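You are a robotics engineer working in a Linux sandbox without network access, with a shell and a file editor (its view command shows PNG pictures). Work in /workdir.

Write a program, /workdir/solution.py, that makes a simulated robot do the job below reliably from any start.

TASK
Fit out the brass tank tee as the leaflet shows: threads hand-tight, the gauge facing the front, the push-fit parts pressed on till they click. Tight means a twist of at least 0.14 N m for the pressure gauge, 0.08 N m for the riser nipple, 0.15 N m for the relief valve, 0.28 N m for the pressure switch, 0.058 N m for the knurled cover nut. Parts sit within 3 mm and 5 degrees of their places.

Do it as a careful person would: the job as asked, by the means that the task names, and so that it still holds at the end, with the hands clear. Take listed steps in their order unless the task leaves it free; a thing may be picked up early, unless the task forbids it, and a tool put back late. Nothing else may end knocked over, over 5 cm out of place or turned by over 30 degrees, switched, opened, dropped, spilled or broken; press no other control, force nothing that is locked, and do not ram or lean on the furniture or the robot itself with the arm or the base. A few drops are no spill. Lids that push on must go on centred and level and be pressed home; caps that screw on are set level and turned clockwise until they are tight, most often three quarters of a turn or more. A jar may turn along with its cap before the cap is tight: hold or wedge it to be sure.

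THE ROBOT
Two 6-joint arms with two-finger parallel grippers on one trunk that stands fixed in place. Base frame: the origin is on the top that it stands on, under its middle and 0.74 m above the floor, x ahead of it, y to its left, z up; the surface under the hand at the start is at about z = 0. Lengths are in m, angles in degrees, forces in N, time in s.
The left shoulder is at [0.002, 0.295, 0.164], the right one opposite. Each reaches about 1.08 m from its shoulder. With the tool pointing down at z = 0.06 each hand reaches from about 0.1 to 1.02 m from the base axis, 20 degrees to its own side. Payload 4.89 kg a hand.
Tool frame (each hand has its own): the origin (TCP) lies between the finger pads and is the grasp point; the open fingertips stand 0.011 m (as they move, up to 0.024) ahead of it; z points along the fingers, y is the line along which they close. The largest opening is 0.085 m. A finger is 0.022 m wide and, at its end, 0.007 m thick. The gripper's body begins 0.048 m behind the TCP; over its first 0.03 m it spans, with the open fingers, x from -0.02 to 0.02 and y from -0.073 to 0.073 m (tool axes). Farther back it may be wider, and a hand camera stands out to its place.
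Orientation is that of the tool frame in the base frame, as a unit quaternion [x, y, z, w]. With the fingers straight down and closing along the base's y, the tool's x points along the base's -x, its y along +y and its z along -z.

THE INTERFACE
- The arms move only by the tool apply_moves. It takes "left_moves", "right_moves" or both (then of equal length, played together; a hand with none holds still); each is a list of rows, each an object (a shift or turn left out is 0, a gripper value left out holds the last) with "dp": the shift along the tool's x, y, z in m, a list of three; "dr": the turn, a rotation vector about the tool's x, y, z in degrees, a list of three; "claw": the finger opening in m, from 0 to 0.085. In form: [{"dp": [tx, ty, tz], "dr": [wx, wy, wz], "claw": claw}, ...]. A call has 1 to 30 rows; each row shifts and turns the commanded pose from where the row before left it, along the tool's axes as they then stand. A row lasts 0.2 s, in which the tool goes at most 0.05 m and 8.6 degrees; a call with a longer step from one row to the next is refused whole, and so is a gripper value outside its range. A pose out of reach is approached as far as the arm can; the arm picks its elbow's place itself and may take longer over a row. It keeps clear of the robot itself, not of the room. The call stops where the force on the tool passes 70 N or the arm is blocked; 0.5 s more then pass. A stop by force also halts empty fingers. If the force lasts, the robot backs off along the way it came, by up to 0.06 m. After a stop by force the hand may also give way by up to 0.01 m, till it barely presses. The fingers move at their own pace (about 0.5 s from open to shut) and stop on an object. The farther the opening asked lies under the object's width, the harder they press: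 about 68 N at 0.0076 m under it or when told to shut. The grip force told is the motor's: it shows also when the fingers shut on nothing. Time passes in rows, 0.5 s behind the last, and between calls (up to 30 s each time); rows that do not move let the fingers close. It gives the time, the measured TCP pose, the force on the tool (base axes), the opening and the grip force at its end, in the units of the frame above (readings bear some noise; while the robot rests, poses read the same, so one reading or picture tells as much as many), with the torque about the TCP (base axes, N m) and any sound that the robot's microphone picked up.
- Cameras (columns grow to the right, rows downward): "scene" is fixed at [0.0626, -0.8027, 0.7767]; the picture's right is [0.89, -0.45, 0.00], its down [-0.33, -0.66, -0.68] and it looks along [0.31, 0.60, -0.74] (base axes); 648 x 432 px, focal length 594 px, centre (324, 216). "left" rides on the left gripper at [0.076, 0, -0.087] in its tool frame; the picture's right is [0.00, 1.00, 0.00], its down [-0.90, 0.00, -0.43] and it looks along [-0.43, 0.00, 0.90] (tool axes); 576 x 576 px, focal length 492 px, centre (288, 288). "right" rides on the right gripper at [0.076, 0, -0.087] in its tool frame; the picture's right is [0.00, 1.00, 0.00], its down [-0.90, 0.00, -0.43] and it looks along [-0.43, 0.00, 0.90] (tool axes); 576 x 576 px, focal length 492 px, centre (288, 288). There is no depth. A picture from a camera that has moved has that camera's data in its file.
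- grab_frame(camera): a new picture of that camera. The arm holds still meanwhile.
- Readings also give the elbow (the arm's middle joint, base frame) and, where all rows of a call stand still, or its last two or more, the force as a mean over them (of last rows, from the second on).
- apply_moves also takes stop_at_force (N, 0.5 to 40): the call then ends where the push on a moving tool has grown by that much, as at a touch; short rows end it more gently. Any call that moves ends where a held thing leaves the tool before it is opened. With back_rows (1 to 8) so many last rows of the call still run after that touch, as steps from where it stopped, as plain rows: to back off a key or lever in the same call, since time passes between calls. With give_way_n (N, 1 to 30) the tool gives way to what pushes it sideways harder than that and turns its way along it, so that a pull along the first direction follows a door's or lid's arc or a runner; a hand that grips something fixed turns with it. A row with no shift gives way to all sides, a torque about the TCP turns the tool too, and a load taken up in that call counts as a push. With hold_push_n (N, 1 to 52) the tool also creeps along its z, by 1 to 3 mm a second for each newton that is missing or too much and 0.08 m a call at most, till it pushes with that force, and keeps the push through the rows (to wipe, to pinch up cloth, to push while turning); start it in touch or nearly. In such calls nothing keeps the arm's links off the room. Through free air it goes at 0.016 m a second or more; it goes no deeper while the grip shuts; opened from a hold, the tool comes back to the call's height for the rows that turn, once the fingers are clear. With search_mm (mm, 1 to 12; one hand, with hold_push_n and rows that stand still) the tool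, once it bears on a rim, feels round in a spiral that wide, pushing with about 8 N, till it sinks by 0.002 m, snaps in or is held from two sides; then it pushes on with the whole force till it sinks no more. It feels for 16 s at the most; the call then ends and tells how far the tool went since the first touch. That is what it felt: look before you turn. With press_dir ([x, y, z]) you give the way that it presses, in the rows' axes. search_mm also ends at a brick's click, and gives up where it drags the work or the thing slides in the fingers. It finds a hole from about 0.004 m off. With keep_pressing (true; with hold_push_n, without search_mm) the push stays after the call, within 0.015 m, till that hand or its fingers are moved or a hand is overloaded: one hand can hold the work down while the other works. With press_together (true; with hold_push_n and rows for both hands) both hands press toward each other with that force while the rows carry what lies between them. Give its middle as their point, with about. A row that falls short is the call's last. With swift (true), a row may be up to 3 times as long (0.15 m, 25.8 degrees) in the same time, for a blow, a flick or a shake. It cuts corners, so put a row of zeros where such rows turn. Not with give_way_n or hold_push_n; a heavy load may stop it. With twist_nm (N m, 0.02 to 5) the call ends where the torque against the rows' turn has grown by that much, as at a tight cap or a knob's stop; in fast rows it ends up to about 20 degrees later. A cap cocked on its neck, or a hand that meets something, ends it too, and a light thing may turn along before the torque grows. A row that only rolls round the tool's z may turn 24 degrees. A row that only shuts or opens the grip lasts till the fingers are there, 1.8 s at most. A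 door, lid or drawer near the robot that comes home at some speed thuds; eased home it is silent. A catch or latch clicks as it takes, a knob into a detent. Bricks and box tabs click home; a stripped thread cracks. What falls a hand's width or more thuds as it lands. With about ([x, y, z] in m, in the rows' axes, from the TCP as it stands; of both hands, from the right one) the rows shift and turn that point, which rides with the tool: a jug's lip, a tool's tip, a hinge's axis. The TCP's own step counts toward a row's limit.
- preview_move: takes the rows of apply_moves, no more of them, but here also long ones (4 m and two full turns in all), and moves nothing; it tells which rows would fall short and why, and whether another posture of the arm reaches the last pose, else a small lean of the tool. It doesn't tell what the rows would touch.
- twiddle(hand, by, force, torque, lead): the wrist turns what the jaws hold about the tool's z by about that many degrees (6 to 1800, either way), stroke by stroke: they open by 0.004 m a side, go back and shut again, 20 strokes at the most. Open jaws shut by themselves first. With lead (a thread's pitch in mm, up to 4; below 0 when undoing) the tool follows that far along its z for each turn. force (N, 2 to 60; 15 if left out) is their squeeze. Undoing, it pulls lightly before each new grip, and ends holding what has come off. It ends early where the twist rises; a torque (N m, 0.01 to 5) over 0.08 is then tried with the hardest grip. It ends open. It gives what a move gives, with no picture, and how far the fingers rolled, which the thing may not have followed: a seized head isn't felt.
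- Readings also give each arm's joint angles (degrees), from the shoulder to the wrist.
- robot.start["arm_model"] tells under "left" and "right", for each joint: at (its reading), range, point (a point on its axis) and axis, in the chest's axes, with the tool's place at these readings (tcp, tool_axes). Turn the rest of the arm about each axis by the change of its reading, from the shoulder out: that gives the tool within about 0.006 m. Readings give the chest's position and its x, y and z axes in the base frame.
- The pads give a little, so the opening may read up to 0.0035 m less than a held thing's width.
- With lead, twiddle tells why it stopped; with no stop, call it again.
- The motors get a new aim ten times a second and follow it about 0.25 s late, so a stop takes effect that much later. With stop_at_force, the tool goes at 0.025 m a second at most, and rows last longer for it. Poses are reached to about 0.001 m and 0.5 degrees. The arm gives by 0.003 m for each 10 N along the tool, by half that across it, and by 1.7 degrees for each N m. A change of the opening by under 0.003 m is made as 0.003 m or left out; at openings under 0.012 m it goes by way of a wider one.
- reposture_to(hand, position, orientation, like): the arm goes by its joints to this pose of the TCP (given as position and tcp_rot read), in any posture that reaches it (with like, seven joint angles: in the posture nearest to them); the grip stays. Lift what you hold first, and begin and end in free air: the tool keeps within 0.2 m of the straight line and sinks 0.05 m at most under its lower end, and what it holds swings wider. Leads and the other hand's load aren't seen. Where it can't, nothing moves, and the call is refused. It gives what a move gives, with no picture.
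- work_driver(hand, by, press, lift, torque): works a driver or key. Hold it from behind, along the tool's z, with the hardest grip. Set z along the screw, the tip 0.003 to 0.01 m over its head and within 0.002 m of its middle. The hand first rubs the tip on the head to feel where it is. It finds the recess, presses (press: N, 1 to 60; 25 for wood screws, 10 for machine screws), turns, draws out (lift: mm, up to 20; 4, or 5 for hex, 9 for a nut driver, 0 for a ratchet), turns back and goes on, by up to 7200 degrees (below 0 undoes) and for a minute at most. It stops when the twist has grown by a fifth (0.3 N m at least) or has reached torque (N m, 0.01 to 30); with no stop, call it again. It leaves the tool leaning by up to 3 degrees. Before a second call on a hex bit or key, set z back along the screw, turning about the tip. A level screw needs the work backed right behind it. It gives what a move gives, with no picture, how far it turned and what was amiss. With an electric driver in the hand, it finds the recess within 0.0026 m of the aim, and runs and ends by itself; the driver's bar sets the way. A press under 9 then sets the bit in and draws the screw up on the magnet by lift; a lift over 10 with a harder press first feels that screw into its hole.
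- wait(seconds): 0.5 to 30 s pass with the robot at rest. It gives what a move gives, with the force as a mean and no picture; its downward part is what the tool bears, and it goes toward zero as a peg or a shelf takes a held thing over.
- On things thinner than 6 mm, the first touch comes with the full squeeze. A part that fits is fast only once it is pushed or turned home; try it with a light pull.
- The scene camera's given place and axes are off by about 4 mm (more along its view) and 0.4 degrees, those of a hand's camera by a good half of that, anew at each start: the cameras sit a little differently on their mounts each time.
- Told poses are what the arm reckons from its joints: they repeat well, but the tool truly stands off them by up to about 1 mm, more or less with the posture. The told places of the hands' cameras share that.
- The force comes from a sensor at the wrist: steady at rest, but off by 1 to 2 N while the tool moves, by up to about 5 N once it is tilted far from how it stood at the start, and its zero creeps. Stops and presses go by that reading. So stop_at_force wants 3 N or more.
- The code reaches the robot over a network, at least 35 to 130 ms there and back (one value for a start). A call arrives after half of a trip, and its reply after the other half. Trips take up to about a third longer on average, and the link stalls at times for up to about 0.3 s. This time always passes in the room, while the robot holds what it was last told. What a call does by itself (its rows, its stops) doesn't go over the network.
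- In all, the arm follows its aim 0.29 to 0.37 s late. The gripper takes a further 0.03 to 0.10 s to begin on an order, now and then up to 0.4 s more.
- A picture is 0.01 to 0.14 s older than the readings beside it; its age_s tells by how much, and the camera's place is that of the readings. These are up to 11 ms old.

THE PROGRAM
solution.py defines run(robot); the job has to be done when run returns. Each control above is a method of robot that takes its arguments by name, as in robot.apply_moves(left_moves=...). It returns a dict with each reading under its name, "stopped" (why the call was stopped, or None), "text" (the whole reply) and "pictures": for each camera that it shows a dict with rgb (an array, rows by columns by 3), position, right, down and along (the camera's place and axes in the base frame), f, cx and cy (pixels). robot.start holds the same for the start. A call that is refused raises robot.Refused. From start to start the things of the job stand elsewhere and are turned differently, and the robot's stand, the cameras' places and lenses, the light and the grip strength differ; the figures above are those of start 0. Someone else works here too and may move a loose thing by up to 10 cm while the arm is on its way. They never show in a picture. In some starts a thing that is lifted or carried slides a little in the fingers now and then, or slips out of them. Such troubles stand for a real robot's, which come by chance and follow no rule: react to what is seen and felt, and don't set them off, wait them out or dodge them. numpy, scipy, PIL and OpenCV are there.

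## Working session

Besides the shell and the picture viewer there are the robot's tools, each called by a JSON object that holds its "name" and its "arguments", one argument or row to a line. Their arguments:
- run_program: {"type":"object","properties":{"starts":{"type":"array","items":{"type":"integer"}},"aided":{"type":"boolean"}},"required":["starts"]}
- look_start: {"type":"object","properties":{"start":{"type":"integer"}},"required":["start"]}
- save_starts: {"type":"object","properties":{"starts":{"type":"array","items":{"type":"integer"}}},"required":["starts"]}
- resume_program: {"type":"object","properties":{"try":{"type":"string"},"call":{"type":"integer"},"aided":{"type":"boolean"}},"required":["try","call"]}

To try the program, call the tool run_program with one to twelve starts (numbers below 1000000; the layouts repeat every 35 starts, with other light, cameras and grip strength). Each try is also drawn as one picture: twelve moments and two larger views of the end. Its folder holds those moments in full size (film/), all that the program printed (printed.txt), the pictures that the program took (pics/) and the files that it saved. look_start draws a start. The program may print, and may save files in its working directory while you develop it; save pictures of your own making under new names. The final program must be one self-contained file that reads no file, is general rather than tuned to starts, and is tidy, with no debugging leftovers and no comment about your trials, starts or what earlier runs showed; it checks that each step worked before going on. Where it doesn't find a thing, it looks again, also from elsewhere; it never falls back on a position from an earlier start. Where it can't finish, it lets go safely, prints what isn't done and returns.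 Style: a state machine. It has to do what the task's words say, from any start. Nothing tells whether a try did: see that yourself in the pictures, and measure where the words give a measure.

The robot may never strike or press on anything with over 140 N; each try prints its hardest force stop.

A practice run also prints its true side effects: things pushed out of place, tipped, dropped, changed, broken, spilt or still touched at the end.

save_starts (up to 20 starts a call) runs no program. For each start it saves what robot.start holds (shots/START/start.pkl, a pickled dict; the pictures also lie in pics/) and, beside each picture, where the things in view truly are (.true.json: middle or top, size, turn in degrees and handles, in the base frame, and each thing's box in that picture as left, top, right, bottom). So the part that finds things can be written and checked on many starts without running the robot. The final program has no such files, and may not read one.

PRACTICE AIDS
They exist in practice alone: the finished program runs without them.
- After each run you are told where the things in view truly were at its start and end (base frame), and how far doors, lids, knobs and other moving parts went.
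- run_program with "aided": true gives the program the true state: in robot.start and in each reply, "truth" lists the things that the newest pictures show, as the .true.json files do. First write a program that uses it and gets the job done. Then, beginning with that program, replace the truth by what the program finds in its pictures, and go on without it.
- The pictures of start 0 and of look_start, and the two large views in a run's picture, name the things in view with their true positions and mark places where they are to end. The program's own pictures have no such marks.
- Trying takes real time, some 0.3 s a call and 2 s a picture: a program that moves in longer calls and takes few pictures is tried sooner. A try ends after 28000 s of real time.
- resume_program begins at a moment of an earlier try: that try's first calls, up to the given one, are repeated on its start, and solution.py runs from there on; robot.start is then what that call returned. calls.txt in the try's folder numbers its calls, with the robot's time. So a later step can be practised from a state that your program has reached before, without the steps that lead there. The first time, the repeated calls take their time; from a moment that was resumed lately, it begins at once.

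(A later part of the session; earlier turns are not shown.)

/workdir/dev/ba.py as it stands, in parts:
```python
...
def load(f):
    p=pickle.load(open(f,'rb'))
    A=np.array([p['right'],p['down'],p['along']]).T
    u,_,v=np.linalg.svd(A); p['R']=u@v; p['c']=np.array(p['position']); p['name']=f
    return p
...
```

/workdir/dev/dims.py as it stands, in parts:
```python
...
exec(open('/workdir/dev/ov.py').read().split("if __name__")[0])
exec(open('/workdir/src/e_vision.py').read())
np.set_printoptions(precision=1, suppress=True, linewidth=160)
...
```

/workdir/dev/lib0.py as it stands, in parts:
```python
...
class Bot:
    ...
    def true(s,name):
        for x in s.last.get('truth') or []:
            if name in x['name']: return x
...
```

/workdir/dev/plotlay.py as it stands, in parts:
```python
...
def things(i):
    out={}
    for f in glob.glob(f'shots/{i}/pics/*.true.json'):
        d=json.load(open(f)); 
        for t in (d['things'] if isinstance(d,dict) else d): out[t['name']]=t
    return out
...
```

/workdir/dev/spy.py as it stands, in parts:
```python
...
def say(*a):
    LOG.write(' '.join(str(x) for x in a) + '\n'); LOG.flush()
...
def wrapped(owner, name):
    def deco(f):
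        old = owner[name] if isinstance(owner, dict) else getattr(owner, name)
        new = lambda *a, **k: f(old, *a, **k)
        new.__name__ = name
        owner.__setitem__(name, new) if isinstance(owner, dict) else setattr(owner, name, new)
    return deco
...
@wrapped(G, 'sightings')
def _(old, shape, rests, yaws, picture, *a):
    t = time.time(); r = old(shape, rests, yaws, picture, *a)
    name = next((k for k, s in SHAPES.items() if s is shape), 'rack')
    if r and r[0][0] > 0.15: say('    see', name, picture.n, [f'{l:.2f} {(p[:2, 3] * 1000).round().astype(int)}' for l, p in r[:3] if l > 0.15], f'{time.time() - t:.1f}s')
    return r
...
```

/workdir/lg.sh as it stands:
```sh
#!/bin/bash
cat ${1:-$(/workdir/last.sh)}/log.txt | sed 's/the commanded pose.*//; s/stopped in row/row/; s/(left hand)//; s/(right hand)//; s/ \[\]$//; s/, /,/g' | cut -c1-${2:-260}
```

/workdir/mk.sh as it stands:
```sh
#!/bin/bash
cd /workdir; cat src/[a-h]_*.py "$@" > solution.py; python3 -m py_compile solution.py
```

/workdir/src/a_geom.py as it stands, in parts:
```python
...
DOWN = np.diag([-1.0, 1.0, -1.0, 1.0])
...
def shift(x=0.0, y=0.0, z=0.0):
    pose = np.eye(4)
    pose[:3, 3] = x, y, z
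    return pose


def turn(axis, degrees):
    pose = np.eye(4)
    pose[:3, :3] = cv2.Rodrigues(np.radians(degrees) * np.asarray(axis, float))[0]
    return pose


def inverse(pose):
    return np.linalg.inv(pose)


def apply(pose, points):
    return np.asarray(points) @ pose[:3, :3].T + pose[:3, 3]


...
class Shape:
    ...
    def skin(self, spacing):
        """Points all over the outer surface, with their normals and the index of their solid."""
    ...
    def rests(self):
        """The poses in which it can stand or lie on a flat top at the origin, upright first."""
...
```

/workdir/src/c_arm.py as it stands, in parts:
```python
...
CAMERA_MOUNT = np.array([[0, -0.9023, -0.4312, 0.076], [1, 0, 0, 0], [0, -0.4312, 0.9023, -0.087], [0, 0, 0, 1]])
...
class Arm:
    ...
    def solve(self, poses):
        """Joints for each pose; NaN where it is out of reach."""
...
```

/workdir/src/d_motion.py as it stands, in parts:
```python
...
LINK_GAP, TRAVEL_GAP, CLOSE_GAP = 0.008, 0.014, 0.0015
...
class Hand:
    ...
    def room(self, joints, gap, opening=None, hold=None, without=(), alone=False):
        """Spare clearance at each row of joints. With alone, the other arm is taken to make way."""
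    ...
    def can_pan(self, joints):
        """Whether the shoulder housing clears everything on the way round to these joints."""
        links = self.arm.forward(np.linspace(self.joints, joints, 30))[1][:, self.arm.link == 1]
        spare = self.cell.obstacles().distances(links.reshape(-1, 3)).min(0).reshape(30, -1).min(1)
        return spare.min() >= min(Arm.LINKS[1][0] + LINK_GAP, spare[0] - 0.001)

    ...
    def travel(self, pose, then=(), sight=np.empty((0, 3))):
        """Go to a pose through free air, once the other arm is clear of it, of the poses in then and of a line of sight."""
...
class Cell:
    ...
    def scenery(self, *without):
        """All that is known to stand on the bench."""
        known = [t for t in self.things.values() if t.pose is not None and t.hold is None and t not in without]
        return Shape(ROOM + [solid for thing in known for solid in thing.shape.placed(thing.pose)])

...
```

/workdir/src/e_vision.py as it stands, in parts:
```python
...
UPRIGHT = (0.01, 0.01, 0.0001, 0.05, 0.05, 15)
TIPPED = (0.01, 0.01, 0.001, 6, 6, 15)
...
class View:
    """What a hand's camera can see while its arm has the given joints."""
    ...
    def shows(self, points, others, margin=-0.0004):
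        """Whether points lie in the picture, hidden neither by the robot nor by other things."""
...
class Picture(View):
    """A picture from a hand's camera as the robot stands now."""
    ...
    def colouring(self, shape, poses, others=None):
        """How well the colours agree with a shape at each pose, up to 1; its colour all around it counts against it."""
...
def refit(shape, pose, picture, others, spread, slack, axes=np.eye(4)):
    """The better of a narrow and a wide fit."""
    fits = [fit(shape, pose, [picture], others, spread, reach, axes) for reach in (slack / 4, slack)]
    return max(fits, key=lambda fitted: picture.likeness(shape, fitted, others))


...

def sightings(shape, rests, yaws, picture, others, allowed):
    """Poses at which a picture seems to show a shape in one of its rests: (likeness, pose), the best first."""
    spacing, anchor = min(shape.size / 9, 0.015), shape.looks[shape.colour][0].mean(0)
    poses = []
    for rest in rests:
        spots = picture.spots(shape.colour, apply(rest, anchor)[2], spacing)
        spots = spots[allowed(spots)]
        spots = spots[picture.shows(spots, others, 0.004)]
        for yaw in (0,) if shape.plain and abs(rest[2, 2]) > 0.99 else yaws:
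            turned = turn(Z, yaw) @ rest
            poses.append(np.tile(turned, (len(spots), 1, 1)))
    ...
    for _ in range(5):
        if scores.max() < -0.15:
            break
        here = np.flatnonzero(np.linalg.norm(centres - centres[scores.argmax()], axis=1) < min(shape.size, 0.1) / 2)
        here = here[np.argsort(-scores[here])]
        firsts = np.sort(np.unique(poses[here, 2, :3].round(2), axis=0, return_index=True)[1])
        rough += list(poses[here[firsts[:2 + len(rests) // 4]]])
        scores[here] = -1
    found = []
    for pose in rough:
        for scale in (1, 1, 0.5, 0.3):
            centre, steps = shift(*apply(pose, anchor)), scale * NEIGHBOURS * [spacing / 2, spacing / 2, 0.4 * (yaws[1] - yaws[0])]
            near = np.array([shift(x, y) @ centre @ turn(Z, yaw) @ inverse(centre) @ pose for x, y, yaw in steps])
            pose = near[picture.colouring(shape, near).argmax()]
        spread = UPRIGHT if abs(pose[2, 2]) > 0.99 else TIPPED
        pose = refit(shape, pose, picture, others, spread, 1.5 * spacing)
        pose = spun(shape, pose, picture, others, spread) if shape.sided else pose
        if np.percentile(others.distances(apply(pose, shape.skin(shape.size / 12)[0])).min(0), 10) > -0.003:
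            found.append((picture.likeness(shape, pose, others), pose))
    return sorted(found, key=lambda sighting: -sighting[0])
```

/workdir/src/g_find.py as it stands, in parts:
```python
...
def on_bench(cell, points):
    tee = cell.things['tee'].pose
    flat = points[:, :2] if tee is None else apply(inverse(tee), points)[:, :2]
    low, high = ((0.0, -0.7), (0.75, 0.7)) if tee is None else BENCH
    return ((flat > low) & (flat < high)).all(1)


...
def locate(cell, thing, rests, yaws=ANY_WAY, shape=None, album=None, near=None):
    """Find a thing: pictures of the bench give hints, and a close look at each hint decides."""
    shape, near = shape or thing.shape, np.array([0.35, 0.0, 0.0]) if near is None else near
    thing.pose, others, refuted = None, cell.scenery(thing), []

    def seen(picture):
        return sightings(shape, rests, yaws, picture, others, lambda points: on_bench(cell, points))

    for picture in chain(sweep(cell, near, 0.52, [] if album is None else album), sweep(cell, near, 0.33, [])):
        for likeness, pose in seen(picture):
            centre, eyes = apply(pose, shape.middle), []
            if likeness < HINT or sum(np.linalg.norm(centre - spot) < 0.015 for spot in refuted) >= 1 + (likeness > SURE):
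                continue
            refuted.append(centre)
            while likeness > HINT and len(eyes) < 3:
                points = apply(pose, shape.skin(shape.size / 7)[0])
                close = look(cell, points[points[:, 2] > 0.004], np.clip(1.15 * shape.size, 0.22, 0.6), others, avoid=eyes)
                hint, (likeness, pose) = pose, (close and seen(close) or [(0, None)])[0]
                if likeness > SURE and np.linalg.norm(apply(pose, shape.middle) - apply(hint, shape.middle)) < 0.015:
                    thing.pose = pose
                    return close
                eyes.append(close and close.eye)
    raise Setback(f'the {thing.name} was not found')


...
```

```bash
cd /workdir; tail -32 runs/022_start8/calls.txt | cut -c1-250; cat runs/022_start8/printed.txt | tail; ls shots | head -50 | tr '\n' ' '; python - <<'E'
import json,glob
f=glob.glob('/workdir/shots/0/pics/*scene*.true.json')[0]
d=json.load(open(f))
for t in (d if isinstance(d,list) else d['things']): print(t)
E
```

```text
409 880.6 s apply_moves
410 884.9 s apply_moves
411 886.0 s apply_moves
412 887.1 s apply_moves
413 893.4 s apply_moves
414 896.9 s apply_moves
415 898.0 s apply_moves
416 899.0 s apply_moves
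417 903.3 s apply_moves
418 904.4 s apply_moves
419 905.5 s apply_moves
420 908.8 s apply_moves
421 915.1 s apply_moves
422 921.4 s apply_moves
423 927.7 s apply_moves
424 930.4 s apply_moves
425 931.9 s apply_moves
426 933.0 s apply_moves
427 937.3 s apply_moves
428 938.4 s apply_moves
429 939.5 s apply_moves
430 945.8 s apply_moves
431 952.1 s apply_moves
432 958.4 s apply_moves
433 964.6 s apply_moves
434 965.7 s apply_moves
435 967.6 s apply_moves
436 968.8 s apply_moves
437 973.7 s apply_moves
438 973.8 s grab_frame
439 974.9 s apply_moves
440 976.8 s apply_moves
knurled cover nut: it did not come tight
knurled cover nut: the nut is no longer where it was
Not done: knurled cover nut, ball valve, blue pipe, end cap
0 1 10 11 12 13 14 15 16 17 18 19 2 20 21 22 23 24 25 26 27 28 29 3 30 31 32 33 34 4 5 6 7 8 9 {'name': 'switch cover', 'centre': [0.445, -0.39, 0.026], 'size': [0.086, 0.056, 0.052], 'yaw': 22.0, 'tilt': 0, 'foot_top_z': [0.0, 0.052], 'box': [390, 254, 456, 325]}
{'name': 'pressure gauge', 'centre': [0.266, 0.09, 0.067], 'size': [0.054, 0.023, 0.076], 'yaw': -90.0, 'tilt': 0, 'foot_top_z': [0.029, 0.105], 'box': [191, 104, 216, 138]}
{'name': 'relief valve', 'centre': [0.423, 0.09, 0.067], 'size': [0.027, 0.037, 0.075], 'yaw': -90.0, 'tilt': 0, 'foot_top_z': [0.029, 0.104], 'box': [271, 81, 291, 117]}
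{'name': 'riser nipple', 'centre': [0.346, 0.09, 0.057], 'size': [0.014, 0.014, 0.102], 'yaw': -90.0, 'tilt': 0, 'foot_top_z': [0.006, 0.108], 'box': [240, 93, 250, 127]}
{'name': 'pressure switch', 'centre': [0.296, -0.49, 0.064], 'size': [0.086, 0.056, 0.088], 'yaw': -90.0, 'tilt': 0, 'foot_top_z': [0.02, 0.108], 'box': [339, 342, 406, 415]}
{'name': 'knurled cover nut', 'centre': [0.497, -0.492, 0.008], 'size': [0.016, 0.016, 0.016], 'yaw': -83.0, 'tilt': 0, 'foot_top_z': [0.0, 0.016], 'box': [482, 328, 495, 342]}
{'name': 'push-fit ball valve', 'centre': [0.42, 0.299, 0.019], 'size': [0.048, 0.052, 0.082], 'yaw': 95.0, 'tilt': 90, 'foot_top_z': [-0.011, 0.049], 'box': [226, 53, 265, 84]}
{'name': 'blue pipe stub', 'centre': [0.411, -0.49, 0.061], 'size': [0.022, 0.022, 0.11], 'yaw': -90.0, 'tilt': 0, 'foot_top_z': [0.006, 0.116], 'box': [434, 308, 460, 353]}
{'name': 'leaflet', 'centre': [0.635, -0.249, 0.133], 'size': [0.42, 0.193, 0.265], 'yaw': -95.0, 'tilt': 0, 'foot_top_z': [0.0, 0.265], 'box': [371, 64, 627, 309]}
```

```bash
cd /workdir; sed 's/the commanded pose.*//' runs/013_start0/log.txt | cut -c1-260 | sed -n 1,60p; sed -n '/def run/,$p' runs/013_start0/solution.py | head -60
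```

```text
shut t=384.2 p=[0.4449, -0.3898, 0.0455] yaw=22.3 F=[-0.2, -0.1, -0.1] M=[0.03, -0.03, 0.01] w=0.0559 g=67.4 | [0.497, -0.492, 0.008] y-83.0 t0 [0.0, 0.016] |  []
touch t=393.1 p=[0.3162, -0.16, 0.2547] yaw=42.9 F=[-0.2, -0.6, 0.0] M=[0.02, -0.02, 0.0] w=0.0559 g=67.7 | [0.316, -0.16, 0.232] y43.0 t0 [0.206, 0.258] | stopped in row 6 (right hand): the force on the tool changed by as much as was asked; 
push t=394.8 p=[0.3164, -0.1598, 0.2547] yaw=43.0 F=[-2.0, -2.0, 7.4] M=[0.21, -0.06, 0.04] w=0.0559 g=67.7 | [0.316, -0.16, 0.232] y43.0 t0 [0.206, 0.258] |  []
left t=397.4 p=[0.317, -0.1602, 0.3264] yaw=43.0 F=[-0.2, -0.5, -0.1] M=[0.07, -0.03, 0.01] w=0.0747 g=0.0 | [0.316, -0.16, 0.232] y43.0 t0 [0.206, 0.258] |  []
shut t=404.7 p=[0.4977, -0.4926, 0.0268] yaw=89.7 F=[-0.1, -0.1, 0.4] M=[0.01, 0.0, 0.02] w=0.0 g=53.9 | [0.479, -0.575, 0.008] y-80.0 t0 [0.0, 0.016] |  []
touch t=413.0 p=[0.3169, -0.1594, 0.2821] yaw=90.2 F=[0.2, -0.1, 1.1] M=[0.0, 0.05, 0.01] w=0.0 g=55.1 | [0.479, -0.575, 0.008] y-80.0 t0 [0.0, 0.016] | stopped in row 5 (right hand): the force on the tool changed by as much as was asked; 
push t=414.7 p=[0.317, -0.1594, 0.2821] yaw=90.2 F=[-0.4, -0.4, 5.6] M=[-0.05, 0.05, 0.02] w=0.0 g=57.4 | [0.479, -0.575, 0.008] y-80.0 t0 [0.0, 0.016] |  []
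stroke0 tot=234 t=420.2 p=[0.3175, -0.1591, 0.2821] yaw=-144.4 F=[0.0, -0.1, 3.1] M=[0.04, 0.01, 0.04] w=0.0 g=54.7 | [0.479, -0.575, 0.008] y-80.0 t0 [0.0, 0.016] |  []
stroke1 tot=240 t=426.8 p=[0.3174, -0.1592, 0.2821] yaw=150.6 F=[0.0, -0.7, 1.0] M=[0.04, 0.01, 0.02] w=0.0 g=53.1 | [0.479, -0.575, 0.008] y-80.0 t0 [0.0, 0.016] | stopped in row 3 (right hand): the held thing left the tool; 
nut -80:-0.01 -80:0.00 -80:-0.01 -80:0.00 -80:0.00 -80:0.01 -80:-0.01 -80:-0.01 -80:0.02 -80:0.02 -80:0.00 -80:0.04 -80:0.02 -80:0.00 -80:0.01 -80:0.02 -80:0.02 -80:0.00 -80:0.02 -80:0.00 -80:0.00 -80:0.03 -80:-0.01 -80:-0.01
end t=469.8 p=[0.3165, -0.1593, 0.2821] yaw=114.7 F=[0.1, -0.3, 0.2] M=[0.03, 0.02, -0.01] w=0.0 g=54.5 | [0.479, -0.575, 0.008] y-80.0 t0 [0.0, 0.016] |  []
shut t=483.7 p=[0.3518, 0.2855, 0.1223] yaw=5.0 F=[0.9, 0.0, 0.7] M=[-0.03, 0.19, 0.02] w=0.0 g=54.8 | [0.42, 0.299, 0.019] y95.0 t90 [-0.011, 0.049] |  []
turned t=487.6 p=[0.4275, 0.29, 0.1309] yaw=4.9 F=[-2.4, 0.2, 0.3] M=[0.02, -0.29, 0.06] w=0.0 g=54.7 | [0.42, 0.299, 0.019] y95.0 t90 [-0.011, 0.049] |  []
down t=491.7 p=[0.4277, 0.291, 0.0615] yaw=5.2 F=[-2.4, 0.2, 0.5] M=[0.02, -0.31, 0.06] w=0.0 g=54.8 | [0.42, 0.299, 0.019] y95.0 t90 [-0.011, 0.049] |  []
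stands t=496.1 p=[0.4202, 0.2898, 0.1703] yaw=0.1 F=[0.0, 0.1, 0.1] M=[-0.02, 0.04, 0.02] w=0.0552 g=0.0 | [0.421, 0.317, 0.019] y93.0 t90 [-0.011, 0.049] |  []
def run(robot):
    b=Bot(robot); h='right'
    b.claw(h,0.07); p,R=b.pose(h); b.go(h,[p[0],p[1],0.32],R); b.turn(h,-b.j7(h))
    R=rz(22)@DOWN
    b.go(h,[0.42,-0.39,0.3],R,claw=0.072); b.go(h,[0.445,-0.39,0.15],R); b.look(h,'c00')
    b.go(h,[0.445,-0.39,0.045],R); b.claw(h,0.0); b.info(h,'shut','cover'); b.look(h,'c0')
    b.go(h,[0.445,-0.39,0.15],R); b.go(h,[0.40,-0.39,0.33],R); R=rz(43)@DOWN
    b.go(h,[0.3165,-0.160,0.32],R); b.look(h,'c1'); b.go(h,[0.3165,-0.160,0.26],R); b.look(h,'c2')
    b.go(h,[0.3165,-0.160,0.22],R,step=0.002,stop_at_force=5); b.info(h,'touch','switch cover')
    b.rel(h,[{}]*5,hold_push_n=8); b.info(h,'push','switch cover')
    b.claw(h,0.075); p,R=b.pose(h); b.go(h,[p[0],p[1],0.33],R); b.look(h,'c3'); b.info(h,'left','switch cover')
    R=rz(90)@DOWN
    b.go(h,[0.40,-0.49,0.33],R,claw=0.04); b.go(h,[0.497,-0.492,0.15],R); b.look(h,'n00')
    b.go(h,[0.497,-0.492,0.027],R); b.claw(h,0.0); b.info(h,'shut','nut'); b.look(h,'n0')
    b.go(h,[0.497,-0.492,0.2],R); b.go(h,[0.40,-0.49,0.33],R)
    b.go(h,[0.3165,-0.160,0.33],R); b.go(h,[0.3165,-0.160,0.287],R);  b.look(h,'n1')
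    b.go(h,[0.3165,-0.160,0.26],R,step=0.002,stop_at_force=4); b.info(h,'touch','nut')
    b.rel(h,[{}]*5,hold_push_n=5); b.info(h,'push','nut')
    b.screw(h,'nut',60,0.03,0,0.09,fine=0,n=9); b.curve(h,'nut',36,top=0.5)
    b.claw(h,0.04); p,R=b.pose(h); b.go(h,[p[0],p[1],0.35],R); b.turn(h,-b.j7(h)); b.go(h,[0.4,-0.5,0.33],DOWN)
    h='left'; a=rz(5)@np.array([-1.,0,0]); c=np.array([0.4216,0.2906,0.017])
    R=rz(5)@ry(-45)@DOWN; g=c+a*0.03+[0,0,0.007]
    b.go(h,[0.38,0.29,0.2],rz(5)@DOWN,claw=0.055); b.go(h,g-R[:,2]*0.08,R); b.look(h,'v00'); b.go(h,g,R); b.claw(h,0); b.info(h,'shut','ball'); b.look(h,'v0')
    b.go(h,g+[0,0,0.13],R); T=rz(5)@ry(90)@rz(-5); R2=T@R; g2=np.array([0.42,0.29,0.041])+T@(g-c)
    b.go(h,g2+[0,0,0.06],R2); b.look(h,'v1'); b.info(h,'turned','ball'); b.go(h,g2+[0,0,0.01],R2)
    b.go(h,g2-[0,0,0.01],R2,step=0.002,stop_at_force=4); b.info(h,'down','ball'); b.claw(h,0.055)
    b.go(h,g2-R2[:,2]*0.08,R2); b.go(h,[0.42,0.29,0.17],DOWN); b.look(h,'v2'); b.info(h,'stands','ball')
```

```bash
cd /workdir; for r in runs/014* runs/015* runs/01[789]* runs/020*; do echo == $r; ls $r | tr '\n' ' '; echo; done; grep -n "tot=" runs/014*/log.txt runs/015*/log.txt | cut -c1-250 | head -30;  grep -h "^nut" runs/01[45]*/log.txt | cut -c1-700
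```

```text
== runs/014_start28
calls.txt film.png log.txt printed.txt solution.py 
== runs/014_start5
calls.txt film.png log.txt printed.txt solution.py 
== runs/015_start5
calls.txt film.png log.txt printed.txt solution.py 
== runs/017_start1
calls.txt cap_done.png cap_hover.png cap_in.png cap_pre.png cap_touch.png film.png log.txt pipe_done.png pipe_hover.png pipe_in.png pipe_pre.png pipe_touch.png printed.txt solution.py valve_done.png valve_hover.png valve_in.png valve_pre.png valve_touch.png valve_up.png 
== runs/018_start1
calls.txt cap_done.png cap_hover.png cap_in.png cap_pre.png cap_touch.png cap_up.png cover_done.png cover_hover.png cover_in.png cover_pre.png cover_touch.png film.png gauge_done.png gauge_hover.png gauge_in.png gauge_pre.png gauge_touch.png log.txt nipple_done.png nipple_hover.png nipple_in.png nipple_pre.png nipple_touch.png nut_done.png nut_hover.png nut_in.png nut_pre.png nut_touch.png pipe_done.png pipe_hover.png pipe_in.png pipe_pre.png pipe_touch.png printed.txt relief_done.png relief_hover.png relief_in.png relief_pre.png relief_touch.png solution.py switch_done.png switch_hover.png switch_in.png switch_pre.png switch_touch.png valve_done.png valve_hover.png valve_in.png valve_pre.png valve_touch.png valve_up.png 
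== runs/019_start1
calls.txt film film.png gauge_hover.png gauge_in.png gauge_pre.png gauge_touch.png log.txt pics printed.txt solution.py 
== runs/020_start1
calls.txt film film.png log.txt pics pics.pkl printed.txt solution.py 
```

```bash
cd /workdir; grep -n -i "nut" runs/018_start1/log.txt | cut -c1-200 | head; L=$(grep -n "nut" runs/018_start1/log.txt | head -1 | cut -d: -f1); sed 's/the commanded pose.*//' runs/018_start1/log.txt | awk '/0.008\]|0.25[0-9]\]|0.26[0-9]\]|nut/' | cut -c1-420 | head -30; grep -n -B1 -A14 "nut" runs/018_start1/solution.py | sed -n '/def run/,$p' | head -5; cat dev/m2.py | sed -n 1,78p | cut -c1-220
```

```text
touch t=265.6 p=[0.3157, -0.0104, 0.2181] yaw=-90.0 F=[0.0, -0.3, -2.6] M=[-0.02, 0.0, 0.01] w=0.0461 | [0.316, -0.01, 0.212] y-90 t0 [0.168, 0.257] | the force on the tool changed by as much as was asked 
search t=270.4 p=[0.3157, -0.0101, 0.218] yaw=-90.0 F=[1.4, -1.8, -3.9] M=[-0.09, 0.07, 0.0] w=0.0461 | [0.316, -0.01, 0.212] y-90 t0 [0.168, 0.257] | it sank and bears again, or is held from two sides ['the left tool went since the first touch: [-0.0001, 0.0003, 0.0]']
probe -5.0 t=272.2 p=[0.3157, -0.0102, 0.218] yaw=-85.1 F=[0.4, 0.0, -2.8] M=[-0.01, 0.04, 0.07] w=0.0461 | [0.316, -0.01, 0.212] y-85 t0 [0.168, 0.256] | the torque grew by the amount asked 
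stroke 120 t=274.4 p=[0.3155, -0.01, 0.2176] yaw=150.3 F=[1.4, -0.3, -2.3] M=[0.24, 0.43, 0.02] w=0.0461 | [0.316, -0.01, 0.212] y150 t0 [0.168, 0.256] |  
stroke 299 t=286.4 p=[0.3152, -0.0095, 0.2167] yaw=150.9 F=[-7.1, -0.3, 1.1] M=[0.13, 0.05, 0.08] w=0.0461 | [0.316, -0.01, 0.211] y-29 t0 [0.167, 0.255] |  
stroke 479 t=298.7 p=[0.3135, -0.0086, 0.2163] yaw=150.5 F=[-17.7, 5.5, 3.6] M=[0.27, 0.25, 0.05] w=0.0461 | [0.316, -0.01, 0.211] y151 t0 [0.166, 0.255] |  
stroke 658 t=311.0 p=[0.3109, -0.0074, 0.216] yaw=150.3 F=[-35.7, 15.2, 7.0] M=[0.51, 0.71, 0.06] w=0.0461 | [0.316, -0.01, 0.21] y-30 t0 [0.166, 0.254] |  
stroke 838 t=324.3 p=[0.315, -0.0095, 0.2147] yaw=150.5 F=[-42.1, 18.1, 8.8] M=[0.59, 0.69, 0.05] w=0.0461 | [0.317, -0.01, 0.209] y151 t0 [0.165, 0.253] |  
stroke 1018 t=337.8 p=[0.3157, -0.0099, 0.2139] yaw=150.5 F=[-42.1, 13.3, 7.3] M=[0.64, 0.72, 0.05] w=0.0461 | [0.317, -0.01, 0.208] y-30 t0 [0.164, 0.253] |  
stroke 1040 t=348.5 p=[0.3252, -0.0205, 0.2153] yaw=-50.6 F=[-12.5, -24.9, 1.8] M=[-0.34, 0.22, 0.42] w=0.0461 | [0.316, -0.01, 0.208] y-50 t0 [0.164, 0.253] |  
stroke 1077 t=353.9 p=[0.3164, -0.0238, 0.2147] yaw=-88.9 F=[-0.9, -2.6, 0.4] M=[0.03, -0.02, -0.12] w=0.0461 | [0.316, -0.01, 0.208] y-88 t0 [0.164, 0.252] | the torque grew by the amount asked 
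tight t=353.9 p=[0.3164, -0.0238, 0.2147] yaw=-88.9 F=[-0.9, -2.6, 0.4] M=[0.03, -0.02, -0.12] w=0.0461 | [0.316, -0.01, 0.208] y-88 t0 [0.164, 0.252] | the torque grew by the amount asked 
left t=356.9 p=[0.3175, -0.0199, 0.2998] yaw=-88.3 F=[0.1, -0.6, 0.0] M=[0.1, 0.0, -0.03] w=0.0723 | [0.316, -0.01, 0.208] y-88 t0 [0.164, 0.252] |  
touch t=384.7 p=[0.3177, -0.0092, 0.2493] yaw=90.1 F=[-0.2, -0.6, 0.7] M=[0.09, 0.0, 0.03] w=0.056 | [0.317, -0.009, 0.23] y90 t1 [0.204, 0.256] | the force on the tool changed by as much as was asked 
touch t=417.4 p=[0.3177, -0.0089, 0.2777] yaw=105.8 F=[-1.8, -1.0, 0.4] M=[0.07, -0.17, 0.03] w=0.0147 | [0.318, -0.009, 0.26] y130 t0 [0.251, 0.268] | the force on the tool changed by as much as was asked 
search t=424.6 p=[0.3163, -0.0108, 0.2747] yaw=105.8 F=[0.7, 0.9, 0.4] M=[0.16, -0.01, -0.01] w=0.0147 | [0.316, -0.01, 0.257] y129 t0 [0.249, 0.265] | it sank and bears again, or is held from two sides ['the right tool went since the first touch: [-0.0015, -0.0015, -0.0025]']
probe -4.6 t=426.4 p=[0.3164, -0.0105, 0.2747] yaw=110.6 F=[0.3, -0.2, -0.3] M=[0.08, 0.03, 0.01] w=0.0147 | [0.316, -0.01, 0.257] y133 t0 [0.249, 0.265] | the torque grew by the amount asked 
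stroke 230 t=430.0 p=[0.3165, -0.0099, 0.2744] yaw=-124.3 F=[0.8, 4.3, -2.8] M=[0.21, -0.07, 0.02] w=0.0147 | [0.316, -0.01, 0.256] y-102 t0 [0.248, 0.264] |  
stroke 560 t=443.9 p=[0.3165, -0.0099, 0.2682] yaw=-124.5 F=[-1.7, 2.5, -0.3] M=[0.17, 0.03, -0.01] w=0.0157 | [0.316, -0.01, 0.256] y-71 t0 [0.248, 0.264] |  
stroke 771 t=457.4 p=[0.3156, -0.0098, 0.2682] yaw=-4.1 F=[-0.9, -1.1, 1.0] M=[0.22, -0.08, -0.14] w=0.016 | [0.316, -0.01, 0.255] y90 t0 [0.247, 0.263] | the torque grew by the amount asked 
tight t=457.4 p=[0.3156, -0.0098, 0.2682] yaw=-4.1 F=[-0.9, -1.1, 1.0] M=[0.22, -0.08, -0.14] w=0.016 | [0.316, -0.01, 0.255] y90 t0 [0.247, 0.263] | the torque grew by the amount asked 
over t=491.3 p=[0.3155, -0.0095, 0.2682] yaw=-33.7 F=[-0.5, 0.0, -0.3] M=[0.12, 0.0, 0.27] w=0.016 | [0.316, -0.01, 0.255] y60 t0 [0.247, 0.263] |  
left t=494.2 p=[0.3155, -0.0106, 0.3532] yaw=-34.2 F=[-0.2, -0.4, 0.1] M=[0.06, -0.03, 0.0] w=0.0422 | [0.316, -0.01, 0.255] y60 t0 [0.247, 0.263] |  
hover t=611.7 p=[0.3166, -0.1757, 0.3089] yaw=30.1 F=[-0.2, -0.9, -0.4] M=[0.14, -0.05, 0.0] w=0.0221 | [0.317, -0.176, 0.265] y-45 t0 [0.21, 0.32] |  
search t=619.5 p=[0.3172, -0.1742, 0.24] yaw=30.1 F=[0.2, -1.1, 0.1] M=[0.19, 0.0, 0.01] w=0.0221 | [0.317, -0.175, 0.196] y-45 t1 [0.141, 0.251] | it sank and bears again, or is held from two sides ['the right tool went since the first touch: [0.0005, 0.0009, -0.0214]']
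tip t=625.0 p=[0.3164, -0.1749, 0.2755] yaw=30.1 F=[0.6, -0.7, 1.4] M=[0.1, 0.09, 0.02] w=0.0112 | [0.316, -0.175, 0.196] y-45 t0 [0.141, 0.251] | the force on the tool changed by as much as was asked 
push20 t=626.8 p=[0.3176, -0.1746, 0.2752] yaw=30.1 F=[-0.6, -1.5, 18.0] M=[0.25, 0.13, 0.01] w=0.0115 | [0.317, -0.174, 0.196] y-45 t1 [0.141, 0.251] |  
touch t=683.6 p=[0.3161, -0.1747, 0.2738] yaw=-45.3 F=[-0.9, -0.3, -1.7] M=[0.03, 0.01, 0.0] w=0.0336 | [0.317, -0.175, 0.263] y89 t0 [0.247, 0.278] | the force on the tool changed by as much as was asked 
search t=693.2 p=[0.3153, -0.1756, 0.2527] yaw=-45.6 F=[1.1, 2.2, 0.8] M=[-0.05, 0.08, 0.01] w=0.0336 | [0.316, -0.175, 0.242] y89 t0 [0.226, 0.257] | it sank and bears again, or is held from two sides ['the left tool went since the first touch: [-0.0008, -0.0007, 0.0001]']
tip t=698.9 p=[0.3178, -0.1751, 0.281] yaw=-45.2 F=[0.7, -0.1, 0.8] M=[0.0, 0.09, 0.01] w=0.0 | [0.316, -0.175, 0.242] y89 t0 [0.226, 0.257] | the force on the tool changed by as much as was asked 
809-def run(robot):
810-    cell = Cell(robot); station(cell); T = cell.things
811-    for step in STEPS:
812-        k = step.part; hand, grip, end = bring(cell, step)
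813-        if step.joint == 'thread': thread(hand, step, grip, end)
S = {s.part: s for s in STEPS}
def pic(hand, name):
    shot(hand, name); cv2.imwrite(name + '.png', SHOTS[-1]['pic']['rgb'][..., ::-1])
def take(cell, step, hand, grip):
    T = cell.things[step.part]
    for k in range(3):
        pose = T.pose @ grip
        hand.grip(jaw_opening(step)); hand.travel(pose @ shift(z=-APPROACH), [pose]); pic(hand, step.part + '_pre')
        hand.line(pose, 0.01); hand.grip(0); pic(hand, step.part + '_in')
        if abs(hand.opening - step.width) < 0.004: break
        hand.grip(jaw_opening(step)); hand.line(pose @ shift(z=-0.2)); pic(hand, 'again'); T.pose = true_pose(step.part, KNOWN[step.part])
    T.hold = inverse(grip); hand.load = T
    hand.line(shift(z=APPROACH) @ pose, 0.02)
def leave(hand, step, pose):
    T = hand.load; T.pose = pose; T.hold = None; hand.load = None
    hand.grip(jaw_opening(step)); hand.line(hand.pose @ shift(z=-APPROACH), 0.02); pic(hand, step.part + '_done'); info(hand, 'left', step.part)
def bring(cell, step):
    T = cell.things[step.part]; seat = cell.things[step.base].pose @ shift(*step.seat)
    o = next(iter(fitting_grips(cell, step, seat)), None)
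    if o is None:
        hand, grip, place = next(righting_grips(cell, step)); say('righting', hand.name, grip[:3, 2], place[:3, 3])
        take(cell, step, hand, grip); hand.travel(shift(z=0.04) @ place @ grip, [place @ grip]); pic(hand, step.part + '_up')
        hand.line(shift(z=0.008) @ place @ grip, 0.01); hand.line(shift(z=-0.01) @ place @ grip, 0.002, stop_at_force=4); info(hand, 'set', step.part)
        leave(hand, step, place)
        o = next(iter(fitting_grips(cell, step, seat)))
    hand, grip, end = o
    take(cell, step, hand, grip)
    hand.travel(shift(z=0.07) @ end @ grip, [end @ grip]); pic(hand, step.part + '_hover'); info(hand, 'hover', step.part)
    return hand, grip, end
def touch(hand, step, goal, high):
    hand.line(shift(z=high) @ goal, 0.01); hand.line(shift(z=-0.015) @ goal, 0.002, stop_at_force=4); pic(hand, step.part + '_touch'); info(hand, 'touch', step.part)

def spin(hand, deg, step, **o):
    n = int(np.ceil(abs(deg) / step)); return hand.follow(np.array([hand.pose @ turn(Z, deg * (i + 1) / n) for i in range(n)]), **o)
def thread(hand, step, grip, end):
    k = step.part; goal = end @ grip; touch(hand, step, goal, 0.018)
    for tries in range(3):
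        hand.follow([hand.pose] * 3, hold_push_n=8, search_mm=4); info(hand, 'search', k); hand.pose = hand.measured
        r0 = hand.joints[5]; st = spin(hand, -10, 1, twist_nm=0.12); info(hand, f'probe {hand.joints[5] - r0:.1f}', k)
        if st: break
        spin(hand, 10, 5)
    turned = hand.joints[5] - r0; period = 360 // len(step.jaws) if step.jaws else 10
    while True:
        fast = 1080 - 40 - turned > 1; r = hand.joints[5]; span = min(166 - r, 1080 - 40 - turned if fast else 90)
        st = spin(hand, span, 16 if fast else 3, twist_nm=max(0.25, 2.5 * step.twist)); turned += hand.joints[5] - r; info(hand, f'stroke {turned:.0f}', k)
        if st or turned > 1500: break
        if hand.joints[5] > 160:
            back = (hand.joints[5] + 166) // period * period; lift = 0.032 * (k == 'switch')
            hand.grip(0.07 if k in ('gauge', 'switch') else step.width + 0.014)
            P = shift(z=0.0045 * max(0, 1 - turned / 1080)) @ goal; P = P @ turn(Z, rotation_vector(inverse(P) @ hand.pose)[2])
            hand.pose = hand.measured; hand.line(shift(z=lift) @ P)
            spin(hand, -back / 2, 20); spin(hand, -back / 2, 20)
            if lift: hand.line(shift(z=-lift) @ hand.pose)
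            hand.grip(0)
    shot(hand, 'x'); info(hand, 'tight', k)
    if k == 'nut':
        spin(hand, -36, 6); out = []
        for i in range(22):
            hand.follow([hand.pose @ turn(Z, 3)] * 3); out.append(hand.reading('moment')[2])
        say(out); shot(hand, 'x'); info(hand, 'over', k)
def run(robot):
    cell = Cell(robot); station(cell); T = cell.things
    for step in STEPS:
        k = step.part; hand, grip, end = bring(cell, step)
        if step.joint == 'thread': thread(hand, step, grip, end)
        elif step.joint == 'slip':
            touch(hand, step, end @ grip, 0.045); hand.follow([hand.pose] * 3, hold_push_n=8, search_mm=4); shot(hand, 'x'); info(hand, 'search', k); hand.pose = hand.measured
        else:
            touch(hand, step, end @ grip, 0.035)
            hand.follow([hand.pose] * 3, hold_push_n=15, search_mm=4); shot(hand, 'x'); info(hand, 'search', k); hand.pose = hand.measured
            hand.grip(jaw_opening(step)); top = {'valve': .082, 'pipe': .11, 'cap': .031}[k]; w = {'valve': .019, 'pipe': .011, 'cap': 0}[k]
            P = end @ shift(z=top + fingertip(w) - step.hold) @ grip; hand.pose = hand.measured
            hand.line(shift(z=0.012) @ P); hand.grip(w); hand.line(shift(z=-0.005) @ P, 0.002, stop_at_force=4); info(hand, 'tip', k)
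            for f in (20, 30, 40, 50):
                hand.follow([hand.pose] * 6, hold_push_n=f); info(hand, f'push{f}', k)
            hand.pose = hand.measured; hand.line(shift(z=0.02) @ P)
        leave(hand, step, end)
    dump(cell)
```

```bash
cd /workdir; grep -n "^\[" runs/018_start1/log.txt | cut -c1-400; cat start0/pics/000_scene.json | head -c 1500; ls start0 start0/pics
```

```text
61:[0.02, 0.0, 0.02, -0.01, 0.03, 0.04, 0.04, 0.08, 0.09, 0.09, 0.13, 0.13, 0.15, 0.13, 0.24, 0.24, 0.27, 0.27, 0.29, 0.28, 0.29, 0.27]
{"position": [0.0626, -0.8027, 0.7767], "right": [0.8926, -0.4509, 0.0], "down": [-0.3318, -0.6568, -0.6771], "along": [0.3053, 0.6044, -0.7358], "f": 593.5, "cx": 324.0, "cy": 216.0, "age_s": 0.036}start0:
pics

start0/pics:
000_left.json
000_left.png
000_right.json
000_right.png
000_scene.json
000_scene.png
```

View /workdir/start0/pics/000_scene.png

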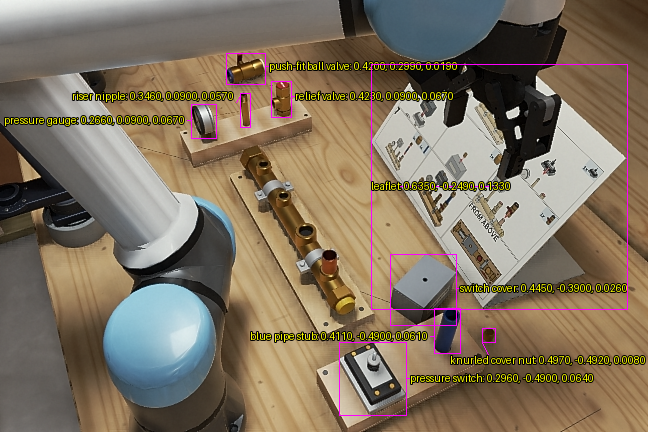

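```bash
cd /workdir; python dev/off2.py 400 4 022_start8 65::r 66 67 71 61 62 63::r 64 49::r 51 43:cap:r 42:valve:r
```

```text
(no output)
```

View /workdir/viz/m.png

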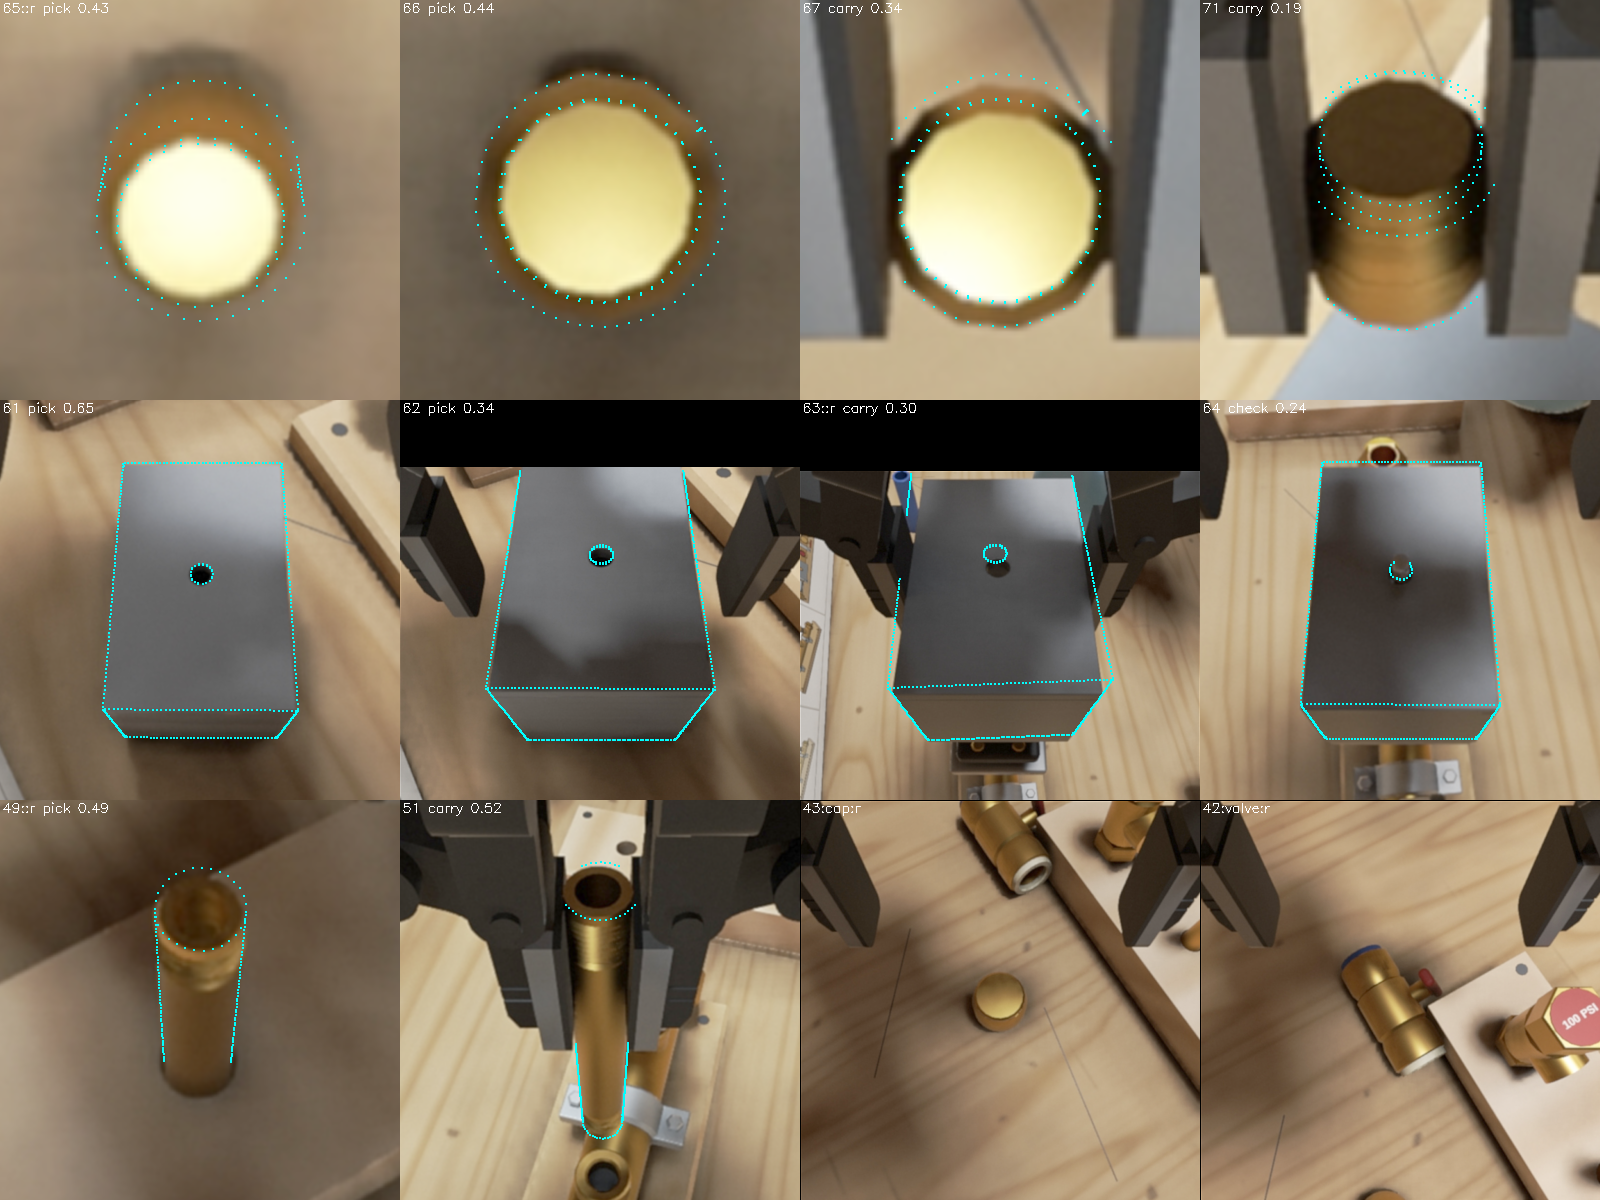

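```bash
cd /workdir; python - <<'E'
import re
p='src/e_vision.py'; s=open(p).read()
s=s.replace('''def sightings(shape, rests, yaws, picture, others, allowed):
    """Poses at which a picture seems to show a shape in one of its rests: (likeness, pose), the best first."""
''','''def guesses(shape, rests, yaws, picture, others, allowed):
    """Rough poses at which the colours of a picture agree with a shape in one of its rests."""
''')
s=s.replace('''    found = []
    for pose in rough:
        for scale in (1, 1, 0.5, 0.3):''','''    for index, pose in enumerate(rough):
        for scale in (1, 1, 0.5, 0.3):''')
s=s.replace('''            pose = near[picture.colouring(shape, near).argmax()]
        spread = UPRIGHT if abs(pose[2, 2]) > 0.99 else TIPPED
        pose = refit(shape, pose, picture, others, spread, 1.5 * spacing)
''','''            rough[index] = pose = near[picture.colouring(shape, near).argmax()]
    return rough


def sightings(shape, poses, picture, others):
    """Rough poses fitted to the edges of a picture: (likeness, pose), the best first."""
    found = []
    for pose in poses:
        spread = UPRIGHT if abs(pose[2, 2]) > 0.99 else TIPPED
        pose = refit(shape, pose, picture, others, spread, min(shape.size / 6, 0.022))
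''')
open(p,'w').write(s)
p='src/g_find.py'; s=open(p).read()
s=s.replace('''    def seen(picture):
        return sightings(shape, rests, yaws, picture, others, lambda points: on_bench(cell, points))
''','''    def seen(picture, *hints):
        rough = guesses(shape, rests, yaws, picture, others, lambda points: on_bench(cell, points))
        return sightings(shape, [*hints, *rough], picture, others)
''')
s=s.replace("(close and seen(close) or","(close and seen(close, pose) or")
open(p,'w').write(s)
p='dev/spy.py'; s=open(p).read()
s=s.replace("""def _(old, shape, rests, yaws, picture, *a):
    t = time.time(); r = old(shape, rests, yaws, picture, *a)""","""def _(old, shape, poses, picture, *a):
    t = time.time(); r = old(shape, poses, picture, *a)""")
open(p,'w').write(s)
E
cat > dev/round.py <<'E'
@wrapped(Job, 'find')
def _(old, job):
    cell = job.cell
    for name, thing in cell.things.items():
        if thing.pose is None or name in ('tee', 'leaflet'): continue
        shape = thing.shape; others = cell.scenery(thing); pts = apply(thing.pose, shape.skin(shape.size / 7)[0]); c = pts.mean(0); got = []
        for yaw in range(0, 360, 60):
            best = None
            for tilt in (-35, -25, -15, 10) if yaw % 120 == 0 else (-10, 0, 10, 25):
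                for hand in sorted(cell.hands, key=lambda h: np.linalg.norm(h.arm.foot - c)):
                    cam = turn(Z, yaw) @ DOWN @ turn(Y, tilt) @ CAMERA_MOUNT
                    pose = shift(*c) @ shift(*-cam[:3, 3]) @ cam @ shift(z=-max(0.19, 1.1 * shape.size)) @ inverse(CAMERA_MOUNT)
                    j = hand.arm.solve(pose)
                    if best is None and hand.room(j, TRAVEL_GAP, alone=True)[0] >= 0 and View(hand, j[0]).shows(pts, others).mean() > .6 and hand.can_pan(j[0]): best = hand, pose
            if best:
                with suppress(Setback):
                    best[0].travel(best[1]); got.append(Picture(best[0]).n)
        say('ROUND', name, got)
    return None
E
./mk.sh dev/spy.py dev/round.py
```

```text
(no output)
```

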